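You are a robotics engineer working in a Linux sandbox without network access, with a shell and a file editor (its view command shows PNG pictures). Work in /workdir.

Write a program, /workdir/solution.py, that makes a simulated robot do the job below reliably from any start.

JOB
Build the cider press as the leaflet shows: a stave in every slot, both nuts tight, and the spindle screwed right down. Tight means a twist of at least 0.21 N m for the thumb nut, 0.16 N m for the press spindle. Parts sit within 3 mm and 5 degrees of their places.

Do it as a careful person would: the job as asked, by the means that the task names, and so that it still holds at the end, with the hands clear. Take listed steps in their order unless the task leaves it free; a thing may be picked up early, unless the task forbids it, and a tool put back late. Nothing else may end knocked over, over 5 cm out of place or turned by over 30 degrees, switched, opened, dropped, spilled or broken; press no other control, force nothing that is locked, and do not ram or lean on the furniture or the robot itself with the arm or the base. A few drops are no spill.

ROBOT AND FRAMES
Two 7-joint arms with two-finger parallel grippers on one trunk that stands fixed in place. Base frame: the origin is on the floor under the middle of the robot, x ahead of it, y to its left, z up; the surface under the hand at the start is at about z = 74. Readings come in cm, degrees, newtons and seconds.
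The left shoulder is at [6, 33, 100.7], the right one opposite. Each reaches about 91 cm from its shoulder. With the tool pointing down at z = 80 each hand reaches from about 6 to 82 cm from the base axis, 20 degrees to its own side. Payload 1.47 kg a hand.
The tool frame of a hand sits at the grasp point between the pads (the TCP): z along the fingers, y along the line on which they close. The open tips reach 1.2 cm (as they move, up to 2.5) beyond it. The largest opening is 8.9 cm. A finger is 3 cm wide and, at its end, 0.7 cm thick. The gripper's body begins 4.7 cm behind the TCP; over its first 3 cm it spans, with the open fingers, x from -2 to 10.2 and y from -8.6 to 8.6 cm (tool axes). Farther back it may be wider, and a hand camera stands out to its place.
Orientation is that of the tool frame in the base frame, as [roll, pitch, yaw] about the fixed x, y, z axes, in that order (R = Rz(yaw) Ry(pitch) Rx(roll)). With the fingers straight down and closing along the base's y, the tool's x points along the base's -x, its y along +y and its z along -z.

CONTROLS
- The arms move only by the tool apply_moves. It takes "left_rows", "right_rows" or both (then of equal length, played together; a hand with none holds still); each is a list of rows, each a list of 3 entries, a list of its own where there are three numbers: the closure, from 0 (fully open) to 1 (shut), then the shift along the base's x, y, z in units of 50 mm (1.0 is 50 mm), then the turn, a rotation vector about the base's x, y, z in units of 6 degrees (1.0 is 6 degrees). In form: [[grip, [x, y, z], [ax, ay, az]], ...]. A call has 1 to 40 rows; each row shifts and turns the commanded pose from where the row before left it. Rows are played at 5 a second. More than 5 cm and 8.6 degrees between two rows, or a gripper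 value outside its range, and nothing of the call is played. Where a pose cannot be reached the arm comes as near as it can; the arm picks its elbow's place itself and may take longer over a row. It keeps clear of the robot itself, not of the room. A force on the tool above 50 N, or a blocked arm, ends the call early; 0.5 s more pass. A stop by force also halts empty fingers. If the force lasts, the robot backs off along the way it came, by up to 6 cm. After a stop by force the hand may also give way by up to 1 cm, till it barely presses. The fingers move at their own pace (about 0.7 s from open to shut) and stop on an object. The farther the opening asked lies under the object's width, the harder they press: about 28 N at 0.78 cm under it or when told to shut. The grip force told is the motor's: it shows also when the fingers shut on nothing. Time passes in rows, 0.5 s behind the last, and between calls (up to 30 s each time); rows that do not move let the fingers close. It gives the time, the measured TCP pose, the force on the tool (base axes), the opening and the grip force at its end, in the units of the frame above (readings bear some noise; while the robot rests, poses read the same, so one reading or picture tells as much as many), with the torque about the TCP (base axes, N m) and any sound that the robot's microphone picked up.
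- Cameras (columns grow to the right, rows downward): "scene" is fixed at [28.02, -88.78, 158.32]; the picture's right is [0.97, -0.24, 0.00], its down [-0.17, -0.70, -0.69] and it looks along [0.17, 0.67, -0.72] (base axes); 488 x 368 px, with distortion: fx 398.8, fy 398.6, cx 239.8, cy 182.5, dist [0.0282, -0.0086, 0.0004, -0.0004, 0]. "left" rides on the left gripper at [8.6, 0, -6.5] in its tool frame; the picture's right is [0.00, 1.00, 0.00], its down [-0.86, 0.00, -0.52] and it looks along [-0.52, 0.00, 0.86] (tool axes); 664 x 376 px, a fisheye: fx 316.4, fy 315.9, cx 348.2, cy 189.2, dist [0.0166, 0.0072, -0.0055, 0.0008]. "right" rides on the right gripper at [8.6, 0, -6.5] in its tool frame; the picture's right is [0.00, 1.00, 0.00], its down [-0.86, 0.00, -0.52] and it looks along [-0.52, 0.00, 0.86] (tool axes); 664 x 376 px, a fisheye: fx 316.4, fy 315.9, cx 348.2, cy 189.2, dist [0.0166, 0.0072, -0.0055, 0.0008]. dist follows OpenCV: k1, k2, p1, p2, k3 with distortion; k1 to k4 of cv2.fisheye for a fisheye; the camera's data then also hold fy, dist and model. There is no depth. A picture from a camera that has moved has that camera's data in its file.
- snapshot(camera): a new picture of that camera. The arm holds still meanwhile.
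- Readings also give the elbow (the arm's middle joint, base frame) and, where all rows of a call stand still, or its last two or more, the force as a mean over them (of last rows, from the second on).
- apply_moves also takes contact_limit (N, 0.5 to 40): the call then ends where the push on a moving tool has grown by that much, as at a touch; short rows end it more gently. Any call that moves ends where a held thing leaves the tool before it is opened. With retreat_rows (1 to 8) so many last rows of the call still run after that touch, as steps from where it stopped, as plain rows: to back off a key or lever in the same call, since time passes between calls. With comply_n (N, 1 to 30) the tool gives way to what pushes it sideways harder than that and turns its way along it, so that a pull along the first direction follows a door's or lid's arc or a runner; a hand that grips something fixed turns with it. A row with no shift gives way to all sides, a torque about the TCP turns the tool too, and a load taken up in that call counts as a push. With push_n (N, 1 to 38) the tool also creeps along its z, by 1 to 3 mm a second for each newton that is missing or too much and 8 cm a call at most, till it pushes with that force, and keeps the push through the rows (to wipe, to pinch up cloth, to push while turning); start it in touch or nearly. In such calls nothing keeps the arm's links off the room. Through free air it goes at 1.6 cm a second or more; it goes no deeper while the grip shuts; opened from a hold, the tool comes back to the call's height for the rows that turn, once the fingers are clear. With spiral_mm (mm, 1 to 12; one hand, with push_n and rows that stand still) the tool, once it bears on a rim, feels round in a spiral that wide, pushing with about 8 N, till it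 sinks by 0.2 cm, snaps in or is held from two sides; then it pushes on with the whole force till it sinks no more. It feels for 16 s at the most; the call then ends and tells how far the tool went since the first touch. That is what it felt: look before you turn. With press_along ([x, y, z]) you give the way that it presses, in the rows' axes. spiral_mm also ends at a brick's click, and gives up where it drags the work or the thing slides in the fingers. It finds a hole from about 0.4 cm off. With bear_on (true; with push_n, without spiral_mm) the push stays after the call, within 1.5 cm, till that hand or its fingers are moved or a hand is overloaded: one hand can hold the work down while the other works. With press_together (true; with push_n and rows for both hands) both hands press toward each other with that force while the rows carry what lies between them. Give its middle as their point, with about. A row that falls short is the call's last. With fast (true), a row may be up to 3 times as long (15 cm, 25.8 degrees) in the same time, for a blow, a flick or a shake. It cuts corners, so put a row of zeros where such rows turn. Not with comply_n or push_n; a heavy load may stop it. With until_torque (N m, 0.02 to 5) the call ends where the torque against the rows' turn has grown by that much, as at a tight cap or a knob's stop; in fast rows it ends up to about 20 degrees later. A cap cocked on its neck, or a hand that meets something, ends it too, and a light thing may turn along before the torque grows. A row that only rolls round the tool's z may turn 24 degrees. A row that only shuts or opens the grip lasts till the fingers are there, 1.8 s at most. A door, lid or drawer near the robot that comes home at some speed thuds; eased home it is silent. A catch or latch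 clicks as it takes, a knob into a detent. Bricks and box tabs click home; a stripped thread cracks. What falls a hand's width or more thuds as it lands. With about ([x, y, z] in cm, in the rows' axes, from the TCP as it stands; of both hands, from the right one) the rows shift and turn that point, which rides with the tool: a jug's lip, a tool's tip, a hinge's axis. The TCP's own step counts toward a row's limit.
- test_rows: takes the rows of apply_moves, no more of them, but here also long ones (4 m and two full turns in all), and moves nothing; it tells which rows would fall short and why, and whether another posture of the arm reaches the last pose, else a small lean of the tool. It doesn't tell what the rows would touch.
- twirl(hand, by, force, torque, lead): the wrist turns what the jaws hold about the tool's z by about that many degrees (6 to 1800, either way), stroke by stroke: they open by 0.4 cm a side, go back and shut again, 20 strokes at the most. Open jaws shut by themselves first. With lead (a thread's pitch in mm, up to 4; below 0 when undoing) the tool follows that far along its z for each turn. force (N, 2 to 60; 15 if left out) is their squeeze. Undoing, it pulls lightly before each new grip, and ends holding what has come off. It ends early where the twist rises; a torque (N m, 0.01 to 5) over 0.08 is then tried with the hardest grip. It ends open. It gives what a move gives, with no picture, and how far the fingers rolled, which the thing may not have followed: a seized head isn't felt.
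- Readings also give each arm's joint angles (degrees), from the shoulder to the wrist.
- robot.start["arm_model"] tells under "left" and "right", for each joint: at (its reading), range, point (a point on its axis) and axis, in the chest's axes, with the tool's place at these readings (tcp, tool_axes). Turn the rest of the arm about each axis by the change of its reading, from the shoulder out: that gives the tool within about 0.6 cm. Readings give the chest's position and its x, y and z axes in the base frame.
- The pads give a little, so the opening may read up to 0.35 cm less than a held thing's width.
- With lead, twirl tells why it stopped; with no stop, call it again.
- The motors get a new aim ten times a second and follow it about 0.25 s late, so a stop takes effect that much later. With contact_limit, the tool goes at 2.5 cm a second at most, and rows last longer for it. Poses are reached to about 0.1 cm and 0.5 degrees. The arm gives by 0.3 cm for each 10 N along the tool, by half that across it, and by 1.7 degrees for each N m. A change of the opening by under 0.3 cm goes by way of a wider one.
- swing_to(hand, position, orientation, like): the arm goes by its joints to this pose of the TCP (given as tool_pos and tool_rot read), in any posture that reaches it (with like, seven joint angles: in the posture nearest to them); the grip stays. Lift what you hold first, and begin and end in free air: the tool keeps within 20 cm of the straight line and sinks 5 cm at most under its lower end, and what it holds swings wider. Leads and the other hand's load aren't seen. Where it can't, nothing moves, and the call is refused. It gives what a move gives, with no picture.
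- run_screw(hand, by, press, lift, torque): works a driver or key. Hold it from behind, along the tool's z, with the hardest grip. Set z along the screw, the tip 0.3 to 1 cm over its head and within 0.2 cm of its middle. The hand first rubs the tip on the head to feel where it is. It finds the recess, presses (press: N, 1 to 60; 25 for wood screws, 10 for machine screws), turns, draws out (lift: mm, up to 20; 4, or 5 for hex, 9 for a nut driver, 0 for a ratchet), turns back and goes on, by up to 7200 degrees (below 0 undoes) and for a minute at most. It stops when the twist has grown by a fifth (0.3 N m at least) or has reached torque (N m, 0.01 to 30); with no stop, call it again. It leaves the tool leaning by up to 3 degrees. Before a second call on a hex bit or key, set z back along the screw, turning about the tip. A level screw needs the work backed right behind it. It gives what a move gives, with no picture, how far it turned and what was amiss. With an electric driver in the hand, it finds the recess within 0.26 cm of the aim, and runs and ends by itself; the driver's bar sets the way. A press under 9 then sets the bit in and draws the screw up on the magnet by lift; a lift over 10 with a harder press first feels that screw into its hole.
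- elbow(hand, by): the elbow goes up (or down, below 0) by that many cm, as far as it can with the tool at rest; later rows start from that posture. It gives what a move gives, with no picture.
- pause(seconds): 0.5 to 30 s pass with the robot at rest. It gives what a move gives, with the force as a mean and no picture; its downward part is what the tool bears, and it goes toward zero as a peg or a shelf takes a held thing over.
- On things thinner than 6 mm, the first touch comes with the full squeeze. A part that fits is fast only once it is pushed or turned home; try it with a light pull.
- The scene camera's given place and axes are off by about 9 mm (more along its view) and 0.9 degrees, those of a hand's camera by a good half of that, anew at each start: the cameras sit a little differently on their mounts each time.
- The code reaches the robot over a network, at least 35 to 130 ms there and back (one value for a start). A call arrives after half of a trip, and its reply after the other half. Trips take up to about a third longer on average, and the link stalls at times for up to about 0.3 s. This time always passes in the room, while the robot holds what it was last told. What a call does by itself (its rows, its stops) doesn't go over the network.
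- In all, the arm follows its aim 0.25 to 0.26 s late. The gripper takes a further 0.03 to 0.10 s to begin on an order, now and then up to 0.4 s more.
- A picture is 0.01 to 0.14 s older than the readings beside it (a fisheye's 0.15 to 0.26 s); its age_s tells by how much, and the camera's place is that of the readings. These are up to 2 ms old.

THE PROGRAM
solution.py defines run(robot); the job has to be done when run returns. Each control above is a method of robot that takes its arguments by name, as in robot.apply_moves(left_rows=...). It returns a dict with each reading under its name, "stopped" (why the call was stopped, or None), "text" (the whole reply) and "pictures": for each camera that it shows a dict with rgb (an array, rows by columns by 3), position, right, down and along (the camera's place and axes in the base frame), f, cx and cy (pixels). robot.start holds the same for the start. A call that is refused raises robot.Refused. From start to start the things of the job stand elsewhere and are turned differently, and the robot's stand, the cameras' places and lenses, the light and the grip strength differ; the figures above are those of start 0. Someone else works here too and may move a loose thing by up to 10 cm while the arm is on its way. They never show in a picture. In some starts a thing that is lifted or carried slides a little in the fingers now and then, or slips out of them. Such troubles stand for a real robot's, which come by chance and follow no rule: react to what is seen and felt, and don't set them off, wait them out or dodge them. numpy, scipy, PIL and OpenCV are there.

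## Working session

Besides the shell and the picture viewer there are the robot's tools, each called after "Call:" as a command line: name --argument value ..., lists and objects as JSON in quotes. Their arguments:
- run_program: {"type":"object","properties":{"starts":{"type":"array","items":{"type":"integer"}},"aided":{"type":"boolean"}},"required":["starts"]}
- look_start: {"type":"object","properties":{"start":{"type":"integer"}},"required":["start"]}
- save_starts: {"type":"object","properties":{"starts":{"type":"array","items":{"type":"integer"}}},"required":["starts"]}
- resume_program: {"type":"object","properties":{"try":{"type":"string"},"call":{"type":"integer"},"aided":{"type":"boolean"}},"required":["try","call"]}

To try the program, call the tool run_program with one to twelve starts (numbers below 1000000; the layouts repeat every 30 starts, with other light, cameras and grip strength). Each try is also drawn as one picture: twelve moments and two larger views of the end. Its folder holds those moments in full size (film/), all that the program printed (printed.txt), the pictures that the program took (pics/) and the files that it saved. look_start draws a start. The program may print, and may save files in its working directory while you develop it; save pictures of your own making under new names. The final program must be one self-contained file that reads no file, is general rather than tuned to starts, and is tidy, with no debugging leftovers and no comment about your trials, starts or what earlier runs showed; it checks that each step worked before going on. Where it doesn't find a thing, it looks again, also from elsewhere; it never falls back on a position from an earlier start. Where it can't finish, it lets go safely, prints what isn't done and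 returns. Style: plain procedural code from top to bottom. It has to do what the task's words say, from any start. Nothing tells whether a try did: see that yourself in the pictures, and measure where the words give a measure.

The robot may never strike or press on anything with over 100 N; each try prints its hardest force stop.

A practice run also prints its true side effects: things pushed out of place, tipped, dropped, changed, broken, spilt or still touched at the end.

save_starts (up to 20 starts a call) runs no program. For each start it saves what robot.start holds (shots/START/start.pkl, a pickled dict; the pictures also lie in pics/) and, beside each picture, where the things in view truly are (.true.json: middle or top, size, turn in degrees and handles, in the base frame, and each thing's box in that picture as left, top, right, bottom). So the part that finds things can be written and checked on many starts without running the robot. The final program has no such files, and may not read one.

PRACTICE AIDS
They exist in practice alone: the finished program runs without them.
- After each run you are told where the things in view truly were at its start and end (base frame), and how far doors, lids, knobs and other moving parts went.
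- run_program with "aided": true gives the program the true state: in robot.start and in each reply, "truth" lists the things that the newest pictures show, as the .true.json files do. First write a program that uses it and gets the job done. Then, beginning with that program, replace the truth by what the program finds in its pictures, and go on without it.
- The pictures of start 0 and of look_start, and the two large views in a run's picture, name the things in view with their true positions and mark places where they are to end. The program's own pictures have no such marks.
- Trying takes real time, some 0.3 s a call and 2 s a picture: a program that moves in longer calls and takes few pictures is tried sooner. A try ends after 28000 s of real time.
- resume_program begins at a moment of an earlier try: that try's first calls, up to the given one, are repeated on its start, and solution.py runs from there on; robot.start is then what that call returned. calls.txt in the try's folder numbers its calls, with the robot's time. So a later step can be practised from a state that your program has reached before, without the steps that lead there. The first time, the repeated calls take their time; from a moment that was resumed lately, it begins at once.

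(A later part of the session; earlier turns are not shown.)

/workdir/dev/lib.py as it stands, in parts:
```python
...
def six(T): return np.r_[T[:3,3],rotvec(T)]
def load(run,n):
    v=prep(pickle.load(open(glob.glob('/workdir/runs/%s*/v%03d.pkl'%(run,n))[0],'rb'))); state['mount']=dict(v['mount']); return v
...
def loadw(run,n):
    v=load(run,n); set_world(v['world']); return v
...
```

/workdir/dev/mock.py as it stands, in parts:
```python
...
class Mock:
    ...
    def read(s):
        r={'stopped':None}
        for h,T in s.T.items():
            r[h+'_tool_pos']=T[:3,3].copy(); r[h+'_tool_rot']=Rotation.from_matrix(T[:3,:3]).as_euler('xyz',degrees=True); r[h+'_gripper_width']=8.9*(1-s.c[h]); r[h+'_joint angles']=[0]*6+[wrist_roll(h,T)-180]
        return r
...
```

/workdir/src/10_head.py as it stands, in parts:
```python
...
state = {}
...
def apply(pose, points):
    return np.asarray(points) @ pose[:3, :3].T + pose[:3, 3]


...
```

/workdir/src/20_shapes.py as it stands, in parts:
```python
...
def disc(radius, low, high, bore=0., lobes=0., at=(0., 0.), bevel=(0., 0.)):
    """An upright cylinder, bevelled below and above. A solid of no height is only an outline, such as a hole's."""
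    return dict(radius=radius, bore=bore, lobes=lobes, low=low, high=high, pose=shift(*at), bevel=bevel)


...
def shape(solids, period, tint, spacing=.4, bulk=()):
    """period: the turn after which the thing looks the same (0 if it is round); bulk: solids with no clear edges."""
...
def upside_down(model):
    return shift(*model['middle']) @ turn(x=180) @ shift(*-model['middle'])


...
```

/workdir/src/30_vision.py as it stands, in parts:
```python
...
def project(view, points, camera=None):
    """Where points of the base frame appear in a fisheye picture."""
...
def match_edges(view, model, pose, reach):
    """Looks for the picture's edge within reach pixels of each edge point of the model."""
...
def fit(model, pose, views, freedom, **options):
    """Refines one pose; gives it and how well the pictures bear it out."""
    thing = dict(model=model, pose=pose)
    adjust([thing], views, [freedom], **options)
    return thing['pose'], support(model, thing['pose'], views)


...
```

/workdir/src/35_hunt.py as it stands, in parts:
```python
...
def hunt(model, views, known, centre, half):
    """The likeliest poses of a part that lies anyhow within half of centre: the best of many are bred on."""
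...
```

```bash
cd /workdir && cat src/90_run.py src/05_dev.txt dev/lib.py dev/sub.py dev/build.py dev/harness.py dev/with.py dev/drop2.py
```

```text
# ---------------------------------------------------------------- the job

def install(kind, goal, thread=None):
    """Brings a part of this kind to the goal, and screws it down if it has a thread. Mishaps are put right."""
    loose = [thing for thing in state['things'] if thing['kind'] == kind and thing['status'] != 'installed']
    for _ in range(24):
        missing = [part for part in loose if part['status'] == 'missing']
        placed = [part for part in loose if sits(part, goal)]
        try:
            if state['held']:
                set_down(*state['held'])
            elif missing:
                search(missing[0])
            elif not placed:
                carry(choose(loose, goal))
            else:
                if thread:
                    screw(placed[0], *thread)
                placed[0]['status'] = 'installed'
                return placed[0]
        except Mishap as mishap:
            print('Trying again, as %s.' % mishap)
            dev_note('MISHAP', mishap)  # DEV
    raise Trouble('the %s is not in its place after many tries' % kind)


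def build(undone):
    """The leaflet's steps in their order; each is struck off the list once it is done."""
    base = state['base']['pose']
    plate = install('plate', base @ shift(z=DECK))
    undone.remove('plate')
    install('spacer', plate['pose'] @ shift(z=1.43))
    undone.remove('spacer')
    install('thrust block', plate['pose'] @ shift(z=4.45))
    undone.remove('thrust block')
    slots = [base @ turn(z=30 * k) @ shift(6, 0, 3) @ turn(z=90) for k in range(12)]
    for slot in sorted(slots, key=lambda slot: -slot[0, 3]):
        install('stave', slot)
    undone.remove('staves')
    install('hoop', base @ shift(z=11.55))
    undone.remove('hoop')
    install('beam', base @ shift(z=15) @ turn(z=90))
    undone.remove('beam')
    for side in 1, -1:
        install('nut', base @ shift(0, side * POST, 18), (TABLE + 17.2, .125, .3))
    undone.remove('nuts')
    install('spindle', base @ shift(z=14.25), (TABLE + 12.72, .4, .24))
    undone.remove('spindle')


def clear_away():
    """Lets go of whatever is still held, on the table if that can be reached, and takes the hands aside."""
    for hand in list(state['held']):
        with contextlib.suppress(Trouble):
            set_down(hand)
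        if state['held'].pop(hand, None):
            rise(hand, TABLE - tool_pose(hand)[2, 3], step=.5, contact_limit=TOUCH)
            set_fingers(hand, opening(hand) + NARROW_GAP)
    for hand in list(state['out']):
        with contextlib.suppress(Trouble):
            park(hand)


def run(robot):
    state.clear()
    state.update(robot=robot, now=dict(robot.start), things=[], base=None, held={}, aim={}, out=set(HANDS),
                 closure=dict.fromkeys(HANDS, 0.), mount=dict.fromkeys(HANDS, CAMERA_MOUNT),
                 table=(np.zeros(2), np.zeros(2)), random=np.random.default_rng(0))
    for hand in HANDS:
        add_thing('arm base', shift(*shoulder(hand)[:2], TABLE))
    undone = ['plate', 'spacer', 'thrust block', 'staves', 'hoop', 'beam', 'nuts', 'spindle']
    try:
        survey()
        pickle.dump(dev_world(), open('world.pkl', 'wb'))  # DEV
        build(undone)
        print('The press is built.')
        dev_side_view()  # DEV
    except Trouble as trouble:
        print('Stopping, as %s. Not done: %s.' % (trouble, ', '.join(undone)))
        dev_note('TROUBLE', trouble)  # DEV
    clear_away()

import pickle, os
np.set_printoptions(precision=2, suppress=True, linewidth=250, legacy='1.25')
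_views = []
def dev_note(*words):
    with open('log.txt', 'a') as f:
        print('[%d %.0fs]' % (state.get('calls', 0), state['now'].get('time_s', 0)), *words, file=f)
def dev_six(pose):
    return np.r_[pose[:3, 3], rotvec(pose)]
def dev_world():
    def plain(t):
        return {k: ([i for i, o in enumerate(state['things']) if o is v][0]) if k == 'rack' else v for k, v in t.items() if k != 'model'}
    return dict(things=[plain(t) for t in state['things']], mount=dict(state['mount']), tone=state.get('table tone'),
                held={h: [i for i, o in enumerate(state['things']) if o is p][0] for h, p in state['held'].items()},
                closure=dict(state['closure']), out=set(state['out']), table=state['table'])
def dev_keep(view):
    _views.append(1)
    pickle.dump(dict(view, mount=dict(state['mount']), world=dev_world(), truth=state['now'].get('truth')), open('v%03d.pkl' % len(_views), 'wb'))
    dev_note('picture', len(_views))
def dev_truth(part, expected):
    T = [t for t in state['now'].get('truth') or [] if part['kind'].split()[0] in t['name']]
    if T:
        m = apply(expected, [0, 0, {'thrust block': 1.6}.get(part['kind'], part['model']['edges'][:, 0, 2].max() / 2)])
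        t = min(T, key=lambda t: np.linalg.norm(np.array(t['centre']) - m))
        dev_note('   truth', part['kind'], t['centre'], 'off', (np.array(t['centre']) - m), 'tilt', t.get('tilt'))
def dev_side_view():
    hand = list(state['out'])[0]
    set_fingers(hand, 0)
    centre = apply(state['base']['pose'], [0, 0, 12.5])
    heights, points = height_map(2.), np.concatenate(hand_points(0))
    for distance, pitch in itertools.product((18, 21, 24), (38, 30)):
        tool = pointing_down(0, pitch)
        tool = shift(*(centre - apply(tool @ CAMERA_MOUNT, [0, -.25 * distance, distance]))) @ tool
        dev_note('side', distance, pitch, spare_reach(hand, tool), lift_needed(heights, tool, points), wrist_roll(hand, tool))
        if spare_reach(hand, tool) > 1 and lift_needed(heights, tool, points) < 0 and 15 < wrist_roll(hand, tool) < 345:
            with contextlib.suppress(Mishap):
                travel(hand, tool)
                look(hand)
            break
import sys,glob,pickle,time
import numpy as np
from scipy.optimize import least_squares
np.set_printoptions(precision=2,suppress=True,linewidth=200)
for f in sorted(glob.glob('/workdir/src/*.py')): exec(compile(open(f).read(),f,'exec'))
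def dev_note(*a): print(*a)
def dev_keep(v): pass
np.set_printoptions(legacy='1.25')
sys.path.insert(0,'/workdir/dev')
from show import grid
NOM=shift(8.6,0,-6.5)@turn(z=90)@turn(x=-31.13)
def prep(v):
    v['tone']=(16*np.sqrt(v['rgb'].astype(np.float32)+4)).astype(np.float32); return v
def old(f):
    r=pickle.load(open('/workdir/runs/'+f+'.pkl','rb')); h,p=list(r['pictures'].items())[0]
    t=shift(*r[h+'_tool_pos']); t[:3,:3]=Rotation.from_euler('xyz',r[h+'_tool_rot'],degrees=True).as_matrix()
    return prep(dict(p,hand=h,tool=t,width=r[h+'_gripper_width']))
def mount0():
    mr,br,ml,bl=pickle.load(open('/workdir/dev/cal2.pkl','rb')); mr=[-.38,-.19,-.49,-.01,-.22,.3]; state['mount']={'left':NOM@nudge(ml),'right':NOM@nudge(mr)}
def draw(v,model,pose,size=150,sc=3):
    P,px,n,off,seen=match_edges(v,model,pose,2); uv=project(v,apply(pose,P))
    c=project(v,apply(pose,[0,0,model['height']/2])) if not len(uv) else uv.mean(0); h=size//2
    m=np.clip(c,[h,h],[664-h,376-h]).astype(int)-h
    im=v['rgb'].copy(); im[clear_pixels(v)<.5]=im[clear_pixels(v)<.5]*.6+[0,0,70]
    im=cv2.resize(im[m[1]:m[1]+size,m[0]:m[0]+size],None,fx=sc,fy=sc,interpolation=cv2.INTER_CUBIC)
    for p,o,s in zip((uv-m+.5)*sc-.5,off,seen): cv2.circle(im,tuple(np.round(p).astype(int)),1,(0,0,255) if s and abs(o)<1 else (255,0,255),-1)
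    return im
def six(T): return np.r_[T[:3,3],rotvec(T)]
def load(run,n):
    v=prep(pickle.load(open(glob.glob('/workdir/runs/%s*/v%03d.pkl'%(run,n))[0],'rb'))); state['mount']=dict(v['mount']); return v
def set_world(w):
    T=[dict(t) for t in w['things']]
    for t in T:
        t['model']=SHAPES[t['kind']] if t['kind']!='rack' else rack_shape([])
        if 'rack' in t and isinstance(t['rack'],int): t['rack']=T[t['rack']]
    state.update(things=T,base=([t for t in T if t['kind']=='base']+[None])[0],mount=dict(w['mount']),held={h:T[i] for h,i in w['held'].items()},closure=dict(w['closure']),out=set(w['out']))
    state['table tone']=w['tone']
    fill(w)
def loadw(run,n):
    v=load(run,n); set_world(v['world']); return v
def fill(w):
    for t in state['things']: t.setdefault('status', 'installed' if 'home' in t else 'standing')
    P = np.concatenate([apply(t['pose'], t['model']['edges'][:, 0])[:, :2] for t in state['things'] if t['kind'] not in ('arm base', 'leaflet', 'stave')])
    state['table'] = w.get('table') or (P.min(0), P.max(0)); state['random'] = np.random.default_rng(0)
def dev_truth(*a): pass
def dev_six(T): return six(T)
def sub(f,a,b):
    f='/workdir/src/'+f; s=open(f).read(); assert s.count(a)==1,(f,a,s.count(a)); open(f,'w').write(s.replace(a,b))
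def between(f,a,b,new):
    f='/workdir/src/'+f; s=open(f).read(); assert s.count(a)==1,(f,a,s.count(a)); i=s.index(a); j=s.index(b,i); open(f,'w').write(s[:i]+new+s[j:])
import glob,sys,re
final=len(sys.argv)>1 and sys.argv[1]=='final'
parts=[open(f).read() for f in sorted(glob.glob('/workdir/src/*.py'))]
if not final: parts.insert(1,open('/workdir/src/05_dev.txt').read())
s=''.join(parts)
if final: s=''.join(l for l in s.splitlines(True) if '# DEV' not in l)
else: s=s.replace("    state['now'].update(reply)\n","    state['now'].update(reply)\n    state['calls'] = state.get('calls', 0) + 1\n")
open('/workdir/solution.py','w').write(s); compile(s,'s','exec'); print(len(s.splitlines()),'lines')
# appended to the dev build: python3 dev/with.py dev/xxx.py
def dev_resume(robot, path):
    w = pickle.load(open(path, 'rb')); w = w.get('world', w)
    T = [dict(t) for t in w['things']]
    for t in T:
        t['model'] = SHAPES[t['kind']] if t['kind'] != 'rack' else rack_shape([])
        if 'rack' in t and isinstance(t['rack'], int): t['rack'] = T[t['rack']]
    state.clear()
    state.update(robot=robot, now=dict(robot.start), aim={}, things=T, base=[t for t in T if t['kind'] == 'base'][0], mount=dict(w['mount']),
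                 held={h: T[i] for h, i in w['held'].items()}, closure=dict(w['closure']), out=set(w['out']))
    state['table tone'] = w['tone']
    fill(w)
    call('pause', seconds=.5)
def dev_goals():
    b = state['base']['pose']
    G = {'plate': shift(z=DECK), 'spacer': shift(z=6.2), 'thrust block': shift(z=9.2), 'hoop': shift(z=11.55), 'beam': turn(z=90) @ shift(z=15), 'nut': shift(0, POST, 18), 'spindle': shift(z=14.2)}
    G = {k: b @ p for k, p in G.items()}
    G['stave'] = [b @ turn(z=30 * k) @ shift(6, 0, 3) @ turn(z=90) for k in range(12)]
    return G
def dev_drop(hand, poses, fraction, step):
    """moves along the route and opens the fingers on the way"""
    if poses[0][2, 3] > tool_pose(hand)[2, 3] + .3: move(hand, poses[:1], step=2.)
    rows, last = [], state['aim'].pop(hand, tool_pose(hand))
    for pose in poses[1:-1]:
        way, angle = (pose - last)[:3, 3], rotvec(pose @ inv(last))
        count = int(max(np.linalg.norm(way) / step, np.linalg.norm(angle) / 8.2)) + 1
        rows += [[state['closure'][hand], list(way / count / 5), list(angle / count / 6)]] * count
        last = pose
    n = int(np.clip(len(rows) * fraction, 1, 35)); c = float(np.clip(1 - (opening(hand) + 1.5) / 8.9, 0, 1))
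    rows = rows[:n] + [[c, r[1], r[2]] for r in rows[n:n + 3]] + [[c, [0, 0, 0], [0, 0, 0]]] * 2
    state['closure'][hand] = c
    call('apply_moves', **{hand + '_rows': rows})
    dev_note('DEV DROP at', dev_six(tool_pose(hand)), n, len(rows))
def fill(w):
    for t in state['things']: t.setdefault('status', 'installed' if 'home' in t else 'standing')
    P = np.concatenate([apply(t['pose'], t['model']['edges'][:, 0])[:, :2] for t in state['things'] if t['kind'] not in ('arm base', 'leaflet', 'stave')])
    state['table'] = w.get('table') or (P.min(0), P.max(0)); state['random'] = np.random.default_rng(0)
import sys,subprocess
subprocess.run(['python3','/workdir/dev/build.py'])
s=open('/workdir/solution.py').read()+'\n\n'+open('/workdir/dev/harness.py').read()+'\n\n'+open(sys.argv[1]).read()
for a in sys.argv[2:]: s+='\n'+a+'\n'
open('/workdir/solution.py','w').write(s); compile(s,'s','exec')
_travel, _install, _locate = travel, install, locate
_log = []
def travel(hand, target):
    part = state['held'].get(hand)
    if part and not part.get('dropped') and _rng.random() < CHANCE.get(part['kind'], CHANCE['*']):
        part['dropped'] = True
        dev_drop(hand, route(hand, target), _rng.uniform(*SPAN), 2.7)
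        set_fingers(hand, 0)
    _travel(hand, target)
def locate(part, views, centre, half):
    _log.append(dict(kind=part['kind'], index=[i for i, o in enumerate(state['things']) if o is part][0], views=list(range(len(_views) - len(views) + 1, len(_views) + 1)), centre=centre))
    pickle.dump(_log, open('drops.pkl', 'wb'))
    return _locate(part, views, centre, half)
def install(kind, goal, thread=None):
    if kind in SKIP: return dict(pose=goal)
    try:
        return _install(kind, goal, thread if SCREW else None)
    except Trouble as e:
        dev_note('GAVE UP', e); print('GAVE UP', e)
        for t in state['things']:
            if t['kind'] == kind and t['status'] in ('missing', 'astray'): t['status'] = 'installed'
        return dict(pose=goal)
def run(robot):
    global _rng
    _rng = np.random.default_rng(SEED)
    dev_resume(robot, WORLD)
    build(['plate', 'spacer', 'thrust block', 'staves', 'hoop', 'beam', 'nuts', 'spindle'])
SKIP = (); SCREW = True; SPAN = (.05, .7)
```

```bash
cd /workdir && ls runs | tail -30; grep -n "nut" runs/028_start165/log.txt | head -60; nproc; free -g | head -2
```

```text
021_start2
022_start1
023_start1
024_start101
025_start123
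025_start124
025_start125
025_start127
025_start128
025_start130
025_start137
025_start140
025_start142
025_start148
026_start140
027_start11
027_start22
027_start8
028_start153
028_start154
028_start156
028_start158
028_start159
028_start162
028_start163
028_start164
028_start165
028_start166
028_start170
028_start172
71:[32 57s] find nut
74:[32 57s] find nut
103:[68 144s] things [('base', array([ 53.51, -15.01,   0.04]), 0.84), ('leaflet', array([79.96, -9.28,  2.85]), 0.17), ('rack', array([ 46.07, -40.13,  73.92]), 0.76), ('rack', array([ 39.77,   1.18, -61.76]), 0.79), ('beam', array([46.22, 20.46,  5.03]), 0.84), ('hoop', array([62.66,  4.47, -0.5 ]), 0.86), ('plate', array([ 68.02, -26.58,  -0.5 ]), 0.95), ('spindle', array([ 80.03, -41.12,  -6.02]), 0.86), ('spacer', array([ 42.  , -24.78,  -0.5 ]), 0.9), ('thrust block', array([ 34.7 , -45.72,  -0.5 ]), 0.81), ('nut', array([69.01, 20.32, -0.5 ]), 0.75), ('nut', array([55.5 , 32.87, -0.5 ]), 0.8), ('holder', array([ 64.  , -50.97,  -0.08]), 0.92)]
428:[423 833s] PLAN nut left 1.1 2.9 1.6 lead 0.6 leans [0, 0] [ 53.5   -4.61  92.     0.     0.   135.04]
436:[431 849s] sight nut 0.04 [69.01 20.35 74.    0.    0.   -0.5 ]
440:[434 854s] sight nut 0.05 [68.98 20.39 74.    0.    0.   -0.5 ]
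443:[437 861s] MISHAP the nut has slipped out of the fingers
456:[454 885s] locate nut 0.72 [60.8   5.54 75.25] tilt 91.3
457:[454 885s] PLAN nut left 0.1 1.6 1.6 lead 0.0 leans [1, 1] [ 64.35   4.72  75.48  24.56 -98.14  75.44]
465:[472 943s] check nut 0.56 [-0.1   0.13  0.    0.   -0.   -0.  ]
478:[490 968s] locate nut 0.7 [64.08  4.01 75.31] tilt 90.7
479:[490 968s] PLAN nut left 0.0 1.6 1.6 lead 0.0 leans [1, 1] [ 64.34   4.72  75.47  25.44 -97.59  76.57]
491:[511 1035s] check nut 0.71 [-0.12  0.27  0.   -0.   -0.    0.  ]
504:[529 1060s] locate nut 0.69 [64.04  4.03 75.33] tilt 91.0
505:[529 1060s] PLAN nut left 0.0 1.6 1.6 lead 0.0 leans [1, 1] [ 64.33   4.73  75.48  44.51 -85.72  58.49]
516:[551 1117s] check nut 0.52 [ 0.09 -0.23  0.    0.   -0.   -0.  ]
529:[569 1142s] locate nut 0.7 [64.03  4.   75.33] tilt 90.8
530:[569 1142s] PLAN nut left 0.0 1.6 1.6 lead 0.0 leans [1, 1] [ 64.33   4.73  75.47  44.73 -85.47  58.85]
542:[592 1211s] check nut 0.62 [-0.02 -0.05  0.   -0.   -0.   -0.  ]
555:[610 1236s] locate nut 0.66 [64.04  4.   75.3 ] tilt 91.2
556:[610 1236s] PLAN nut left 0.0 1.6 1.6 lead 0.0 leans [1, 1] [ 64.33   4.73  75.48  44.83 -85.88  58.59]
568:[632 1300s] check nut 0.71 [ 0.22 -0.38 -0.    0.   -0.   -0.  ]
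581:[650 1324s] locate nut 0.66 [64.04  3.94 75.29] tilt 90.8
582:[650 1324s] PLAN nut left 0.0 1.6 1.6 lead 0.0 leans [1, 1] [ 64.32   4.73  75.47  45.04 -85.42  59.09]
594:[671 1384s] check nut 0.61 [-0.18  0.17 -0.    0.    0.   -0.  ]
607:[689 1409s] locate nut 0.68 [64.02  4.04 75.27] tilt 91.0
608:[689 1409s] PLAN nut left 0.0 1.6 1.6 lead 0.0 leans [1, 1] [ 64.32   4.73  75.47  45.03 -85.63  58.92]
620:[712 1476s] check nut 0.62 [-0.17  0.1   0.    0.   -0.   -0.  ]
633:[730 1500s] locate nut 0.69 [64.07  4.01 75.33] tilt 91.3
634:[730 1500s] PLAN nut left 0.0 1.6 1.6 lead 0.0 leans [1, 1] [ 64.32   4.73  75.48  45.36 -85.88  58.96]
646:[751 1560s] check nut 0.62 [-0.31  0.33  0.    0.    0.   -0.  ]
659:[769 1584s] locate nut 0.66 [64.03  4.05 75.35] tilt 91.0
660:[769 1584s] PLAN nut left 0.0 1.6 1.6 lead 0.0 leans [1, 1] [ 52.31  16.74  75.47  45.64 -85.42  59.53]
672:[791 1648s] check nut 0.67 [-0.25  0.17  0.    0.   -0.    0.  ]
685:[809 1672s] locate nut 0.68 [52.07 16.07 75.26] tilt 91.0
686:[809 1672s] PLAN nut left 0.2 1.6 1.6 lead 0.0 leans [1, 1] [ 51.7   13.26  75.45 -58.31  71.33  44.95]
695:[826 1730s] check nut 0.32 [-0.01  0.02  0.   -0.   -0.    0.  ]
708:[844 1755s] locate nut 0.53 [51.91 13.96 75.2 ] tilt 97.6
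709:[844 1755s] PLAN nut left 5.5 2.9 1.6 lead 0.6 leans [25, 57] [ 53.5   -4.61  92.     0.     0.   135.04]
720:[863 1809s] check nut 0.55 [ 0.02 -0.01  0.    0.    0.    0.  ]
726:[871 1829s] screw nut 0.35 0.58 [53.49 -4.58 91.78  0.    0.    0.  ]
727:[871 1829s] MISHAP the nut is not seen on its thread
728:[871 1829s] TROUBLE the nut is not in its place after many tries
2
               total        used        free      shared  buff/cache   available
Mem:               3           0           3           0           0           3
```

```bash
cd /workdir && sed -n 428,480p runs/028_start165/log.txt | cut -c1-260; cat dev/show.py; cat > dev/nut1.py <<'E'
exec(open('/workdir/dev/lib.py').read())
ims=[]
for n in (72,73,74,75,76,77,78,79,80,81,82,83):
    v=loadw('028_start165',n)
    nut=[t for t in state['things'] if t['kind']=='nut'][0]
    c=project(v,np.array([60.8,5.54,75.4]) if n<=76 else np.array([64.08,4.01,75.4]))
    h=40
    m=np.clip(c,[h,h],[664-h,376-h]).astype(int)-h
    ims.append(cv2.resize(v['rgb'][m[1]:m[1]+2*h,m[0]:m[0]+2*h],None,fx=4,fy=4,interpolation=cv2.INTER_CUBIC))
from PIL import Image
Image.fromarray(np.vstack([np.hstack(ims[i:i+4]) for i in (0,4,8)])).save('/tmp/nut1.png')
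E
python3 dev/nut1.py
```

```text
[423 833s] PLAN nut left 1.1 2.9 1.6 lead 0.6 leans [0, 0] [ 53.5   -4.61  92.     0.     0.   135.04]
[423 833s] park right [-0.1, 8.8, 22.1, 109.8, -3.6, 62.3, -66.5]
[426 841s] joints right [-22.0, 14.8, -3.9, 73.1, 1.0, 92.0, -0.9]
[427 842s]    parked [-22.0, 14.9, -3.9, 73.1, 1.0, 92.0, -0.9]
[430 849s] joints left [1.4, 42.2, 13.9, 79.0, -10.4, 60.1, 1.7]
[431 849s] picture 70
[431 849s]   candidate 0.65 [69.01 20.35 74.    0.    0.   -0.5 ]
[431 849s]   candidate 0.65 [69.01 20.35 74.    0.    0.   -0.5 ]
[431 849s] sight nut 0.04 [69.01 20.35 74.    0.    0.   -0.5 ]
[434 854s] picture 71
[434 854s]   candidate 0.9 [68.98 20.39 74.    0.    0.   -0.5 ]
[434 854s]   candidate 0.9 [68.98 20.39 74.    0.    0.   -0.5 ]
[434 854s] sight nut 0.05 [68.98 20.39 74.    0.    0.   -0.5 ]
[434 854s] grip error [ 0.1  -0.05 -0.14  0.2   0.   -0.1 ]
[435 856s] gripped 2.95 26.8 [0.7, 0.3, 1.1]
[437 861s] MISHAP the nut has slipped out of the fingers
[441 869s] joints left [-1.4, 31.5, 42.3, 78.9, -21.0, 77.6, -116.4]
[442 869s] picture 72
[444 873s] joints left [8.6, 32.3, 30.1, 73.4, -16.0, 78.4, -55.0]
[445 873s] picture 73
[447 877s] joints left [15.6, 33.0, 18.5, 69.8, -9.9, 78.9, 5.0]
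[448 877s] picture 74
[450 881s] joints left [19.7, 29.9, 10.1, 73.3, -5.1, 77.4, 66.7]
[451 881s] picture 75
[453 885s] joints left [26.9, 25.5, 0.0, 79.6, -0.1, 75.0, 128.9]
[454 885s] picture 76
[454 885s] hunt scores [0.24 0.24 0.24 0.24 0.24]
[454 885s]    evidence [(70, -0.0), (72, -0.0), (7, -0.0), (68, -0.0), (4, 0.1), (18, -0.1), (29, -0.0), (20, -0.0), (17, -0.1), (-3, -0.2), (-117, 1.0), (-80, 1.0)]
[454 885s] locate nut 0.72 [60.8   5.54 75.25] tilt 91.3
[454 885s] PLAN nut left 0.1 1.6 1.6 lead 0.0 leans [1, 1] [ 64.35   4.72  75.48  24.56 -98.14  75.44]
[457 922s] joints left [13.1, 36.1, 17.9, 88.5, -14.0, 57.8, 9.3]
[459 926s] grip error [ 0.05 -0.    0.07 -0.06  0.2  -0.17]
[460 928s] gripped 1.61 27.9 [-0.2, 0.4, -0.5]
[463 933s] joints left [14.7, 47.5, 17.6, 77.6, -16.9, 57.7, 10.0]
[468 938s]    ease 0 [-0.04  0.01  0.08] [-0.05  0.13  0.  ]
[469 940s] slide -0.23 [-1.4, 1.0, 2.8] [0.05, 0.09, 0.0]
[472 943s] picture 77
[472 943s] check nut 0.56 [-0.1   0.13  0.    0.   -0.   -0.  ]
[477 952s] joints left [28.9, 36.0, -4.8, 72.6, 2.8, 71.8, 127.5]
[478 952s] picture 78
[480 956s] joints left [22.0, 40.3, 5.7, 65.7, -4.0, 74.3, 66.1]
[481 956s] picture 79
[483 960s] joints left [15.5, 43.6, 19.2, 62.0, -13.5, 76.3, 6.3]
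[484 960s] picture 80
[486 964s] joints left [10.1, 43.3, 29.6, 65.4, -20.6, 76.3, -53.6]
[487 964s] picture 81
[489 968s] joints left [1.5, 42.1, 40.8, 72.0, -26.9, 75.3, -115.0]
[490 968s] picture 82
[490 968s] hunt scores [0.27 0.27 0.27 0.27 0.27]
[490 968s]    evidence [(19, -0.0), (11, -0.0), (17, -0.0), (17, -0.0), (18, -0.0), (62, -0.0), (63, -0.0), (62, -0.0), (10, -0.1), (61, -0.0), (64, -0.0), (-109, -0.0)]
[490 968s] locate nut 0.7 [64.08  4.01 75.31] tilt 90.7
[490 968s] PLAN nut left 0.0 1.6 1.6 lead 0.0 leans [1, 1] [ 64.34   4.72  75.47  25.44 -97.59  76.57]
[490 968s] park left [1.5, 42.1, 40.8, 72.0, -26.9, 75.3, -115.0]
import pickle,sys,cv2,numpy as np
def img(f):
    r=pickle.load(open(f,'rb')); return list(r['pictures'].values())[0]
def grid(ims,cols,out,scale=1):
    ims=[cv2.resize(i,None,fx=scale,fy=scale,interpolation=cv2.INTER_CUBIC) if scale!=1 else i for i in ims]
    h=max(i.shape[0] for i in ims); w=max(i.shape[1] for i in ims)
    ims=[cv2.copyMakeBorder(np.ascontiguousarray(i),0,h-i.shape[0],0,w-i.shape[1],cv2.BORDER_CONSTANT) for i in ims]
    while len(ims)%cols: ims.append(ims[0]*0)
    cv2.imwrite(out,np.vstack([np.hstack(ims[i:i+cols]) for i in range(0,len(ims),cols)])[:,:,::-1])
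```

View /tmp/nut1.png

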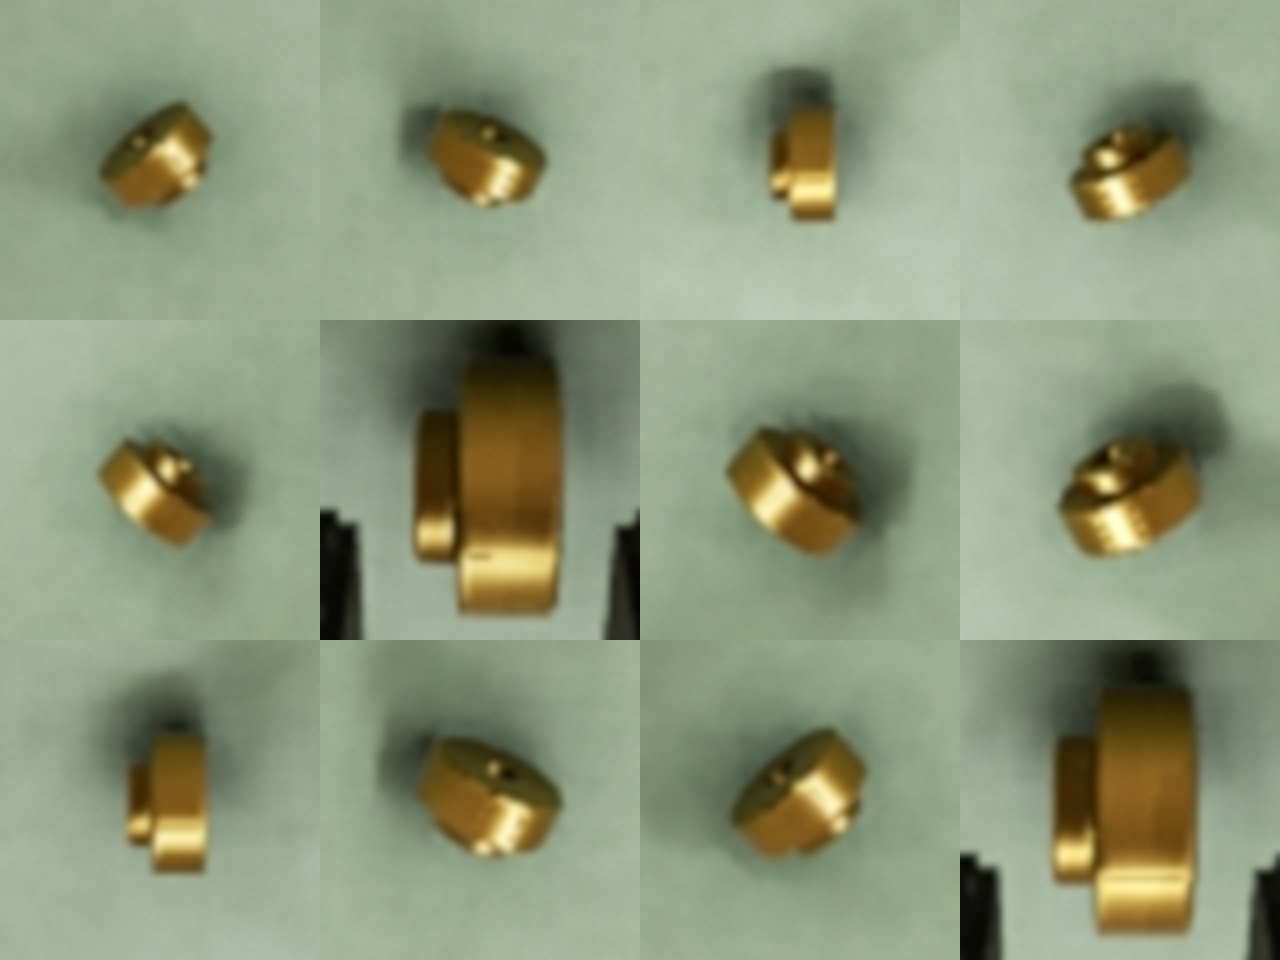

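```bash
cd /workdir && cat > dev/nut2.py <<'E'
exec(open('/workdir/dev/lib.py').read())
from PIL import Image
V=[load('028_start165',n) for n in (78,79,80,81,82)]
v=loadw('028_start165',83)
nut=[t for t in state['things'] if t['kind']=='nut'][0]
v2=loadw('028_start165',82)
# pose from the log: middle (64.08,4.01,75.31)
import itertools
def model(rc,hc,rh,b=.03): return shape([disc(rc,0,hc,bore=.39,bevel=(b,0)),disc(rh,hc,1.6,bore=.39,bevel=(b,b))],0,'brass',.2)
m=model(.88,.5,1.48)
known=[]
poses=hunt(m,V,known,np.array([64,4,75.]),6.)
poses+= [p@upside_down(m) for p in poses]
R=[fit(m,p,V,[.5,.5,.5,5,5,5],reaches=(3,2.5,1.5,1.5)) for p in poses]
for p,s in R: print(round(s,2),six(p),apply(p,m['middle']),p[:3,2])
p0=max(R,key=lambda r:r[1])[0]
def resid(m,p):
    p,s=fit(m,p,V,[.5,.5,.5,5,5,5],reaches=(2,1.5,1.5))
    o=np.concatenate([(lambda r:r[3][r[4]])(match_edges(v,m,p,1.5)) for v in V])
    return s,np.mean(np.minimum(o**2,.8**2)),apply(p,m['middle'])
for rc in .8,.85,.9,.95: print('rc',rc,resid(model(rc,.5,1.48),p0))
for hc in .4,.45,.5,.55,.6: print('hc',hc,resid(model(.88,hc,1.48),p0))
for rh in 1.4,1.44,1.48,1.52: print('rh',rh,resid(model(.88,.5,rh),p0))
for b in 0,.03,.06,.1: print('b',b,resid(model(.88,.5,1.48,b),p0))
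E
python3 dev/nut2.py
```

```text
hunt scores [0.26 0.26 0.26 0.25 0.25]
0.81 [ 64.4    4.72  75.35  87.53 -22.35 -17.53] [63.95  3.77 75.36] [-0.43 -0.9   0.  ]
0.55 [ 63.62   2.96  75.21 -29.66  85.57  74.15] [64.06  3.91 75.34] [0.42 0.9  0.13]
0.8 [ 64.4    4.72  75.35  89.03 -17.13 -22.91] [63.95  3.77 75.36] [-0.43 -0.9   0.  ]
0.51 [ 63.92   2.89  75.3  -36.01  83.05  73.59] [64.29  3.86 75.44] [0.35 0.93 0.13]
0.57 [ 63.55   2.91  75.19 -23.31  92.47  79.49] [64.    3.86 75.28] [0.43 0.9  0.08]
0.61 [ 63.48   2.8   75.36 -90.44  17.84 -22.23] [63.93  3.75 75.33] [ 0.43  0.9  -0.02]
0.79 [  64.42    4.72   75.35   78.06   80.15 -105.53] [63.97  3.77 75.34] [-0.43 -0.9  -0.  ]
0.61 [ 63.48   2.79  75.36 -89.4   23.21 -16.79] [63.93  3.74 75.33] [ 0.43  0.9  -0.03]
0.53 [ 64.55   4.78  75.41  84.46  80.35 -98.41] [64.1   3.84 75.3 ] [-0.43 -0.9  -0.1 ]
0.79 [  64.42    4.72   75.35   73.37   88.72 -111.47] [63.97  3.77 75.34] [-0.43 -0.9  -0.  ]
rc 0.8 (0.8034557235421166, 0.23330459787229219, array([63.96,  3.77, 75.36]))
rc 0.85 (0.8081023454157783, 0.23422561137658748, array([63.96,  3.77, 75.36]))
rc 0.9 (0.7932489451476793, 0.252360644095461, array([63.95,  3.77, 75.35]))
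rc 0.95 (0.7647058823529411, 0.2712730136392252, array([63.96,  3.77, 75.34]))
hc 0.4 (0.7172557172557172, 0.3196695682116907, array([63.96,  3.79, 75.42]))
hc 0.45 (0.7718550106609808, 0.26861668693837665, array([63.96,  3.78, 75.37]))
hc 0.5 (0.8038379530916845, 0.24541991828599355, array([63.95,  3.77, 75.36]))
hc 0.55 (0.8038379530916845, 0.26168132790461385, array([63.94,  3.76, 75.34]))
hc 0.6 (0.7516339869281046, 0.3134069223045987, array([63.93,  3.76, 75.32]))
rh 1.4 (0.84375, 0.18700389943474133, array([63.92,  3.77, 75.41]))
rh 1.44 (0.8658008658008658, 0.20100407052093489, array([63.94,  3.77, 75.39]))
rh 1.48 (0.8038379530916845, 0.24541991828599355, array([63.95,  3.77, 75.36]))
rh 1.52 (0.740506329113924, 0.26188845330127053, array([63.99,  3.77, 75.31]))
b 0 (0.6853002070393375, 0.30387262049937575, array([63.99,  3.79, 75.32]))
b 0.03 (0.8038379530916845, 0.24541991828599355, array([63.95,  3.77, 75.36]))
b 0.06 (0.8308351177730193, 0.22126294718600545, array([63.94,  3.77, 75.37]))
b 0.1 (0.6383561643835617, 0.36794794015461935, array([63.97,  3.8 , 75.4 ]))
```

```bash
cd /workdir && cat dev/stats.py | head -50; for d in runs/024* runs/025* runs/028*; do echo "== $d"; awk '/PLAN hoop/{f=1} /PLAN beam/{f=0} f' $d/log.txt | grep -E "PLAN|sight|grip error|gripped|ease|slide|check" | cut -c1-150; done | head -150
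```

```text
import sys,glob,re,collections
import numpy as np
S=collections.defaultdict(list)
for d in sys.argv[1:]:
    kind=None; seq=[]
    def flush():
        if kind: S[kind].append((d.split('start')[1],seq))
    for l in open(d+'/log.txt'):
        w=l.split(']',1)[1].split() if ']' in l else []
        if not w: continue
        if w[0]=='PLAN': flush(); kind=w[1]; seq=[]
        elif w[0] in('slide','pushed','slid'): seq.append('%s%.1f'%({'slide':'s','pushed':'P','slid':'V'}[w[0]],float(w[1])))
        elif w[0]=='check':
            n=[float(x) for x in re.findall(r'-?\d+\.\d*',l.split('check')[1])]; seq.append(('c',n[0],np.hypot(n[1],n[2]),n[-1]))
        elif w[0]=='MISHAP': seq.append('M:'+' '.join(w[1:8]))
    flush()
for k,v in S.items():
    C=np.array([c[1:] for _,s in v for c in s if c[0]=='c'])
    print(k,len(v),'borne min/5%/med',np.percentile(C[:,0],[0,5,50]).round(2),'off med/95/max',np.percentile(C[:,1],[50,95,100]).round(2))
    print('   ',[(n,' '.join(x for x in s if x[0]!='c')) for n,s in v if len([x for x in s if x[0]!='c'])>1 and not (n=='164' and k=='stave')])
== runs/024_start101
[421 832s] PLAN hoop left 0.6 1.81 1.6 lead 1.05 leans [0, 0] [ 53.49   4.99  85.55   0.     0.   150.08]
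[425 842s] sight hoop 0.05 [65.18 29.61 74.    0.    0.   -0.5 ]
[428 847s] sight hoop 0.01 [65.17 29.61 74.    0.    0.   -0.5 ]
[428 847s] grip error [ 0.04 -0.11  0.04 -0.1  -0.   -0.1 ]
[429 849s] gripped 1.72 27.8 [-0.4, -0.4, 1.1]
[435 860s]    ease 0 [-0.02  0.01 -0.07] [-0.1  -0.17 -0.08]
[436 864s] slide 0.2 [-0.6, -0.1, -2.5] [0.08, -0.05, -0.04]
[439 867s] check hoop 0.69 [-0.04  0.02  0.    0.    0.   -0.  ]
== runs/025_start123
== runs/025_start124
[386 791s] PLAN hoop left 0.9 1.81 1.6 lead 1.05 leans [0, 0] [ 58.51  -5.01  85.55   0.     0.   150.  ]
[393 808s] sight hoop 0.07 [66.2  15.32 74.    0.    0.   -0.5 ]
[396 813s] sight hoop 0.06 [66.2  15.38 74.    0.    0.   -0.5 ]
[396 813s] grip error [ 0.09 -0.13 -0.09 -0.2  -0.   -0.  ]
[397 815s] gripped 1.84 27.7 [0.9, 0.6, 0.1]
[405 828s]    ease 0 [0.1  0.11 0.  ] [-0.24 -0.21  0.3 ]
[406 832s] slide -0.01 [0.0, 0.4, -1.2] [0.1, -0.07, 0.01]
[409 835s] check hoop 0.79 [-0.09 -0.04  0.    0.    0.    0.  ]
== runs/025_start125
[382 766s] PLAN hoop right 0.6 1.81 1.6 lead 1.05 leans [0, 0] [  53.5   -10.     85.55   -0.     -0.   -150.03]
[386 774s] sight hoop 0.02 [68.94  7.67 74.    0.    0.   -0.5 ]
[389 779s] sight hoop 0.03 [68.97  7.66 74.    0.    0.   -0.5 ]
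[389 779s] grip error [ 0.02  0.05 -0.02 -0.2  -0.1   0.1 ]
[390 780s] gripped 1.84 27.9 [-0.8, -0.1, -0.2]
[396 791s]    ease 0 [-0.02  0.04 -0.04] [-0.05  0.09 -0.07]
[397 795s] slide -0.02 [-0.5, 0.5, -1.2] [0.11, 0.05, -0.03]
[400 798s] check hoop 0.74 [ 0.08 -0.16  0.    0.    0.   -0.  ]
== runs/025_start127
[380 758s] PLAN hoop left 0.5 1.81 1.6 lead 1.05 leans [0, 0] [ 48.5    4.99  85.55   0.     0.   150.01]
[384 766s] sight hoop 0.02 [55.78 25.19 74.    0.    0.   -0.5 ]
[387 772s] sight hoop 0.03 [55.79 25.22 74.    0.    0.   -0.5 ]
[387 772s] grip error [-0.01 -0.02 -0.08 -0.3   0.1   0.2 ]
[388 773s] gripped 1.82 27.3 [0.3, -0.3, 0.2]
[396 786s]    ease 0 [-0.05 -0.06 -0.03] [ 0.15  0.26 -0.31]
[397 790s] slide -0.02 [0.5, -0.4, -2.2] [0.14, -0.14, -0.06]
[400 793s] check hoop 0.75 [ 0.03 -0.01  0.    0.    0.    0.  ]
== runs/025_start128
== runs/025_start130
[395 843s] PLAN hoop left 1.0 1.81 1.6 lead 1.05 leans [0, 0] [ 63.5    5.    85.55   0.     0.   150.02]
[402 861s] sight hoop 0.05 [78.3  26.52 74.    0.    0.   -0.5 ]
[405 866s] sight hoop 0.02 [78.32 26.53 74.    0.    0.   -0.5 ]
[405 866s] grip error [ 0.05  0.03  0.07 -0.   -0.   -0.  ]
[406 868s] gripped 1.85 22.9 [0.5, -0.3, 0.4]
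[414 882s]    ease 0 [-0.05 -0.04  0.07] [ 0.   -0.   -0.02]
[415 885s] slide -0.04 [-0.4, -0.3, -2.4] [-0.12, 0.06, -0.01]
[418 889s] check hoop 0.74 [0.   0.07 0.   0.   0.   0.  ]
== runs/025_start137
[381 766s] PLAN hoop right 0.5 1.81 1.6 lead 1.05 leans [0, 0] [  53.5   -15.     85.55   -0.     -0.   -149.96]
[385 774s] sight hoop 0.04 [65.03  4.66 74.    0.    0.   -0.5 ]
[388 779s] sight hoop 0.03 [65.04  4.63 74.    0.    0.   -0.5 ]
[388 779s] grip error [-0.    0.03 -0.03 -0.2   0.1  -0.  ]
[389 781s] gripped 1.76 27.3 [-0.7, 0.2, -0.4]
[396 793s]    ease 0 [ 0.01  0.02 -0.  ] [ 0.2  -0.35  0.16]
[397 796s] slide 0.13 [0.4, 0.3, -1.1] [0.13, 0.05, 0.01]
[400 800s] check hoop 0.82 [ 0.04 -0.1   0.    0.    0.    0.  ]
== runs/025_start140
== runs/025_start142
== runs/025_start148
[411 819s] PLAN hoop left 0.6 1.81 1.6 lead 1.05 leans [0, 0] [ 58.51   0.    85.55   0.     0.   150.03]
[415 826s] sight hoop 0.03 [68.36 23.76 74.    0.    0.   -0.5 ]
[418 831s] sight hoop 0.02 [68.35 23.77 74.    0.    0.   -0.5 ]
[418 831s] grip error [-0.07  0.02  0.03 -0.2  -0.1  -0.2 ]
[419 833s] gripped 1.88 24.8 [0.3, 0.0, -0.5]
[425 844s]    ease 0 [-0.01  0.02  0.01] [ 0.    0.   -0.13]
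[426 848s] slide -0.05 [0.4, -0.6, -1.9] [-0.08, 0.09, 0.01]
[429 852s] check hoop 0.75 [-0.03  0.03  0.    0.    0.    0.  ]
== runs/028_start153
[393 808s] PLAN hoop left 0.5 1.81 1.6 lead 1.05 leans [0, 0] [ 48.5  -10.    85.55   0.     0.   150.07]
[401 826s] sight hoop 0.05 [61.33  7.5  74.    0.    0.   -0.5 ]
[404 831s] sight hoop 0.02 [61.32  7.48 74.    0.    0.   -0.5 ]
[404 831s] grip error [ 0.13  0.02  0.02  0.1   0.1  -0.2 ]
[405 833s] gripped 1.78 27.7 [0.0, -1.0, 0.3]
[411 844s]    ease 0 [ 0.02  0.03 -0.01] [-0.05 -0.09 -0.07]
[412 848s] slide -0.04 [0.6, -0.2, -1.6] [0.11, -0.05, 0.0]
[415 851s] check hoop 0.7 [-0.2   0.07  0.    0.    0.   -0.  ]
== runs/028_start154
[388 802s] PLAN hoop left 0.9 1.81 1.6 lead 1.05 leans [0, 0] [ 58.5   -5.01  85.55   0.     0.   149.94]
[396 818s] sight hoop 0.03 [66.22 15.36 74.    0.    0.   -0.5 ]
[399 823s] sight hoop 0.02 [66.21 15.38 74.    0.    0.   -0.5 ]
[399 823s] grip error [ 0.05 -0.   -0.02  0.1  -0.1  -0.2 ]
[400 825s] gripped 1.82 21.8 [0.1, 0.1, 0.4]
[406 837s]    ease 0 [ 0.01  0.05 -0.01] [ 0.05  0.09 -0.14]
[407 841s] slide -0.04 [0.0, 0.2, -1.7] [0.13, -0.08, 0.02]
[410 844s] check hoop 0.79 [-0.13  0.    0.    0.    0.    0.  ]
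== runs/028_start156
[392 818s] PLAN hoop left 0.9 1.81 1.6 lead 1.05 leans [0, 0] [ 58.51  -0.01  85.55   0.     0.   150.05]
[400 835s] sight hoop 0.03 [64.88 22.37 74.    0.    0.   -0.5 ]
[403 840s] sight hoop 0.02 [64.88 22.36 74.    0.    0.   -0.5 ]
[403 840s] grip error [-0.01  0.09  0.06 -0.1   0.1   0.3 ]
[404 842s] gripped 1.73 27.7 [0.1, -0.5, 0.3]
[410 854s]    ease 0 [ 0.03  0.01 -0.03] [ 0.04 -0.14 -0.05]
[411 858s] slide -0.04 [0.2, -0.1, -2.4] [0.09, -0.1, 0.01]
[414 862s] check hoop 0.83 [-0.01 -0.05  0.    0.    0.    0.  ]
== runs/028_start158
[444 919s] PLAN hoop left 0.5 1.81 1.6 lead 1.05 leans [0, 0] [  63.5   -10.01   85.55   -0.     -0.   -150.03]
[452 939s] sight hoop 0.02 [69.32  9.59 74.    0.    0.   -0.5 ]
[455 945s] sight hoop 0.03 [69.34  9.56 74.    0.    0.   -0.5 ]
[455 945s] grip error [ 0.04  0.05 -0.05 -0.2  -0.   -0.  ]
[456 947s] gripped 1.83 23.9 [-0.2, 0.8, 0.0]
[464 963s]    ease 0 [ 0.03 -0.06  0.09] [-0.36  0.02 -0.07]
[465 967s] slide -0.14 [-0.7, -0.1, -1.4] [0.11, 0.04, -0.01]
[468 970s] check hoop 0.81 [-0.05 -0.01  0.    0.    0.    0.  ]
== runs/028_start159
[394 761s] PLAN hoop right 0.5 1.81 1.6 lead 1.05 leans [0, 0] [  48.5    -0.01   85.55   -0.     -0.   -149.96]
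[398 768s] sight hoop 0.03 [48.59 21.51 74.    0.    0.   -0.5 ]
[401 773s] sight hoop 0.02 [48.61 21.52 74.    0.    0.   -0.5 ]
[401 773s] grip error [ 0.04  0.01 -0.06 -0.3  -0.2  -0.1 ]
[402 774s] gripped 1.67 22.0 [-0.2, -0.1, 1.6]
[408 788s]    ease 0 [-0.01  0.   -0.03] [-0.05  0.09 -0.14]
[409 791s] slide -0.02 [0.3, -0.5, -2.2] [0.11, 0.08, 0.01]
[412 794s] check hoop 0.81 [-0.02 -0.03  0.    0.    0.    0.  ]
== runs/028_start162
[402 809s] PLAN hoop right 0.6 1.81 1.6 lead 1.05 leans [0, 0] [  48.5   -10.01   85.55   -0.     -0.   -149.92]
[406 817s] sight hoop 0.03 [64.64 11.85 74.    0.    0.   -0.5 ]
[409 822s] sight hoop 0.01 [64.63 11.84 74.    0.    0.   -0.5 ]
[409 822s] grip error [ 0.04 -0.07 -0.03 -0.1  -0.2   0.1 ]
[410 824s] gripped 1.74 27.7 [0.0, -0.4, 0.3]
[417 836s]    ease 0 [-0.02 -0.04  0.07] [-0.09 -0.05 -0.08]
[418 840s] slide -0.03 [1.4, -0.8, -1.1] [-0.11, -0.08, 0.01]
[421 844s] check hoop 0.76 [-0.17  0.02  0.    0.    0.    0.  ]
== runs/028_start163
[405 815s] PLAN hoop right 0.4 1.81 1.6 lead 1.05 leans [0, 0] [  53.5   -15.02   85.55   -0.     -0.   -149.97]
[409 823s] sight hoop 0.01 [64.67  0.68 74.    0.    0.   -0.5 ]
[412 828s] sight hoop 0.03 [64.7   0.67 74.    0.    0.   -0.5 ]
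[412 828s] grip error [-0.    0.1   0.02  0.3  -0.    0.  ]
[413 830s] gripped 1.78 27.1 [0.5, 0.4, 1.5]
[420 841s]    ease 0 [-0.04  0.01 -0.05] [-0.22 -0.01  0.07]
[421 845s] slide 0.03 [0.3, 0.8, -2.1] [0.08, 0.0, 0.03]
[424 848s] check hoop 0.8 [ 0.09  0.08  0.    0.    0.   -0.  ]
== runs/028_start164
== runs/028_start165
[385 762s] PLAN hoop right 0.5 1.81 1.6 lead 1.05 leans [0, 0] [  53.51  -15.01   85.55   -0.     -0.   -149.96]
[389 769s] sight hoop 0.03 [62.67  4.44 74.    0.    0.   -0.5 ]
[392 774s] sight hoop 0.03 [62.67  4.42 74.    0.    0.   -0.5 ]
[392 774s] grip error [ 0.04  0.03  0.05 -0.   -0.   -0.1 ]
[393 776s] gripped 1.8 28.1 [-0.3, -0.5, -0.8]
[400 788s]    ease 0 [ 0.05  0.03 -0.04] [ 0.17  0.1  -0.14]
[401 791s] slide 0.0 [-0.2, 0.1, -1.5] [-0.13, -0.11, 0.01]
[404 795s] check hoop 0.7 [ 0.    0.02  0.    0.    0.   -0.  ]
== runs/028_start166
[514 1074s] PLAN hoop left 0.5 1.81 1.6 lead 1.05 leans [0, 0] [ 48.51  -0.01  85.55   0.     0.   150.01]
[522 1091s] sight hoop 0.02 [57.92 20.03 74.    0.    0.   -0.5 ]
[525 1096s] sight hoop 0.04 [57.88 20.01 74.    0.    0.   -0.5 ]
[525 1096s] grip error [-0.06  0.02 -0.08 -0.   -0.   -0.  ]
[526 1098s] gripped 1.86 27.6 [-0.6, 0.9, 0.1]
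[532 1109s]    ease 0 [-0.03  0.03 -0.01] [0.14 0.04 0.09]
[533 1113s] slide -0.17 [0.4, -0.5, -2.6] [0.13, -0.05, 0.01]
[536 1117s] check hoop 0.76 [-0.06 -0.03  0.    0.    0.    0.  ]
== runs/028_start170
```

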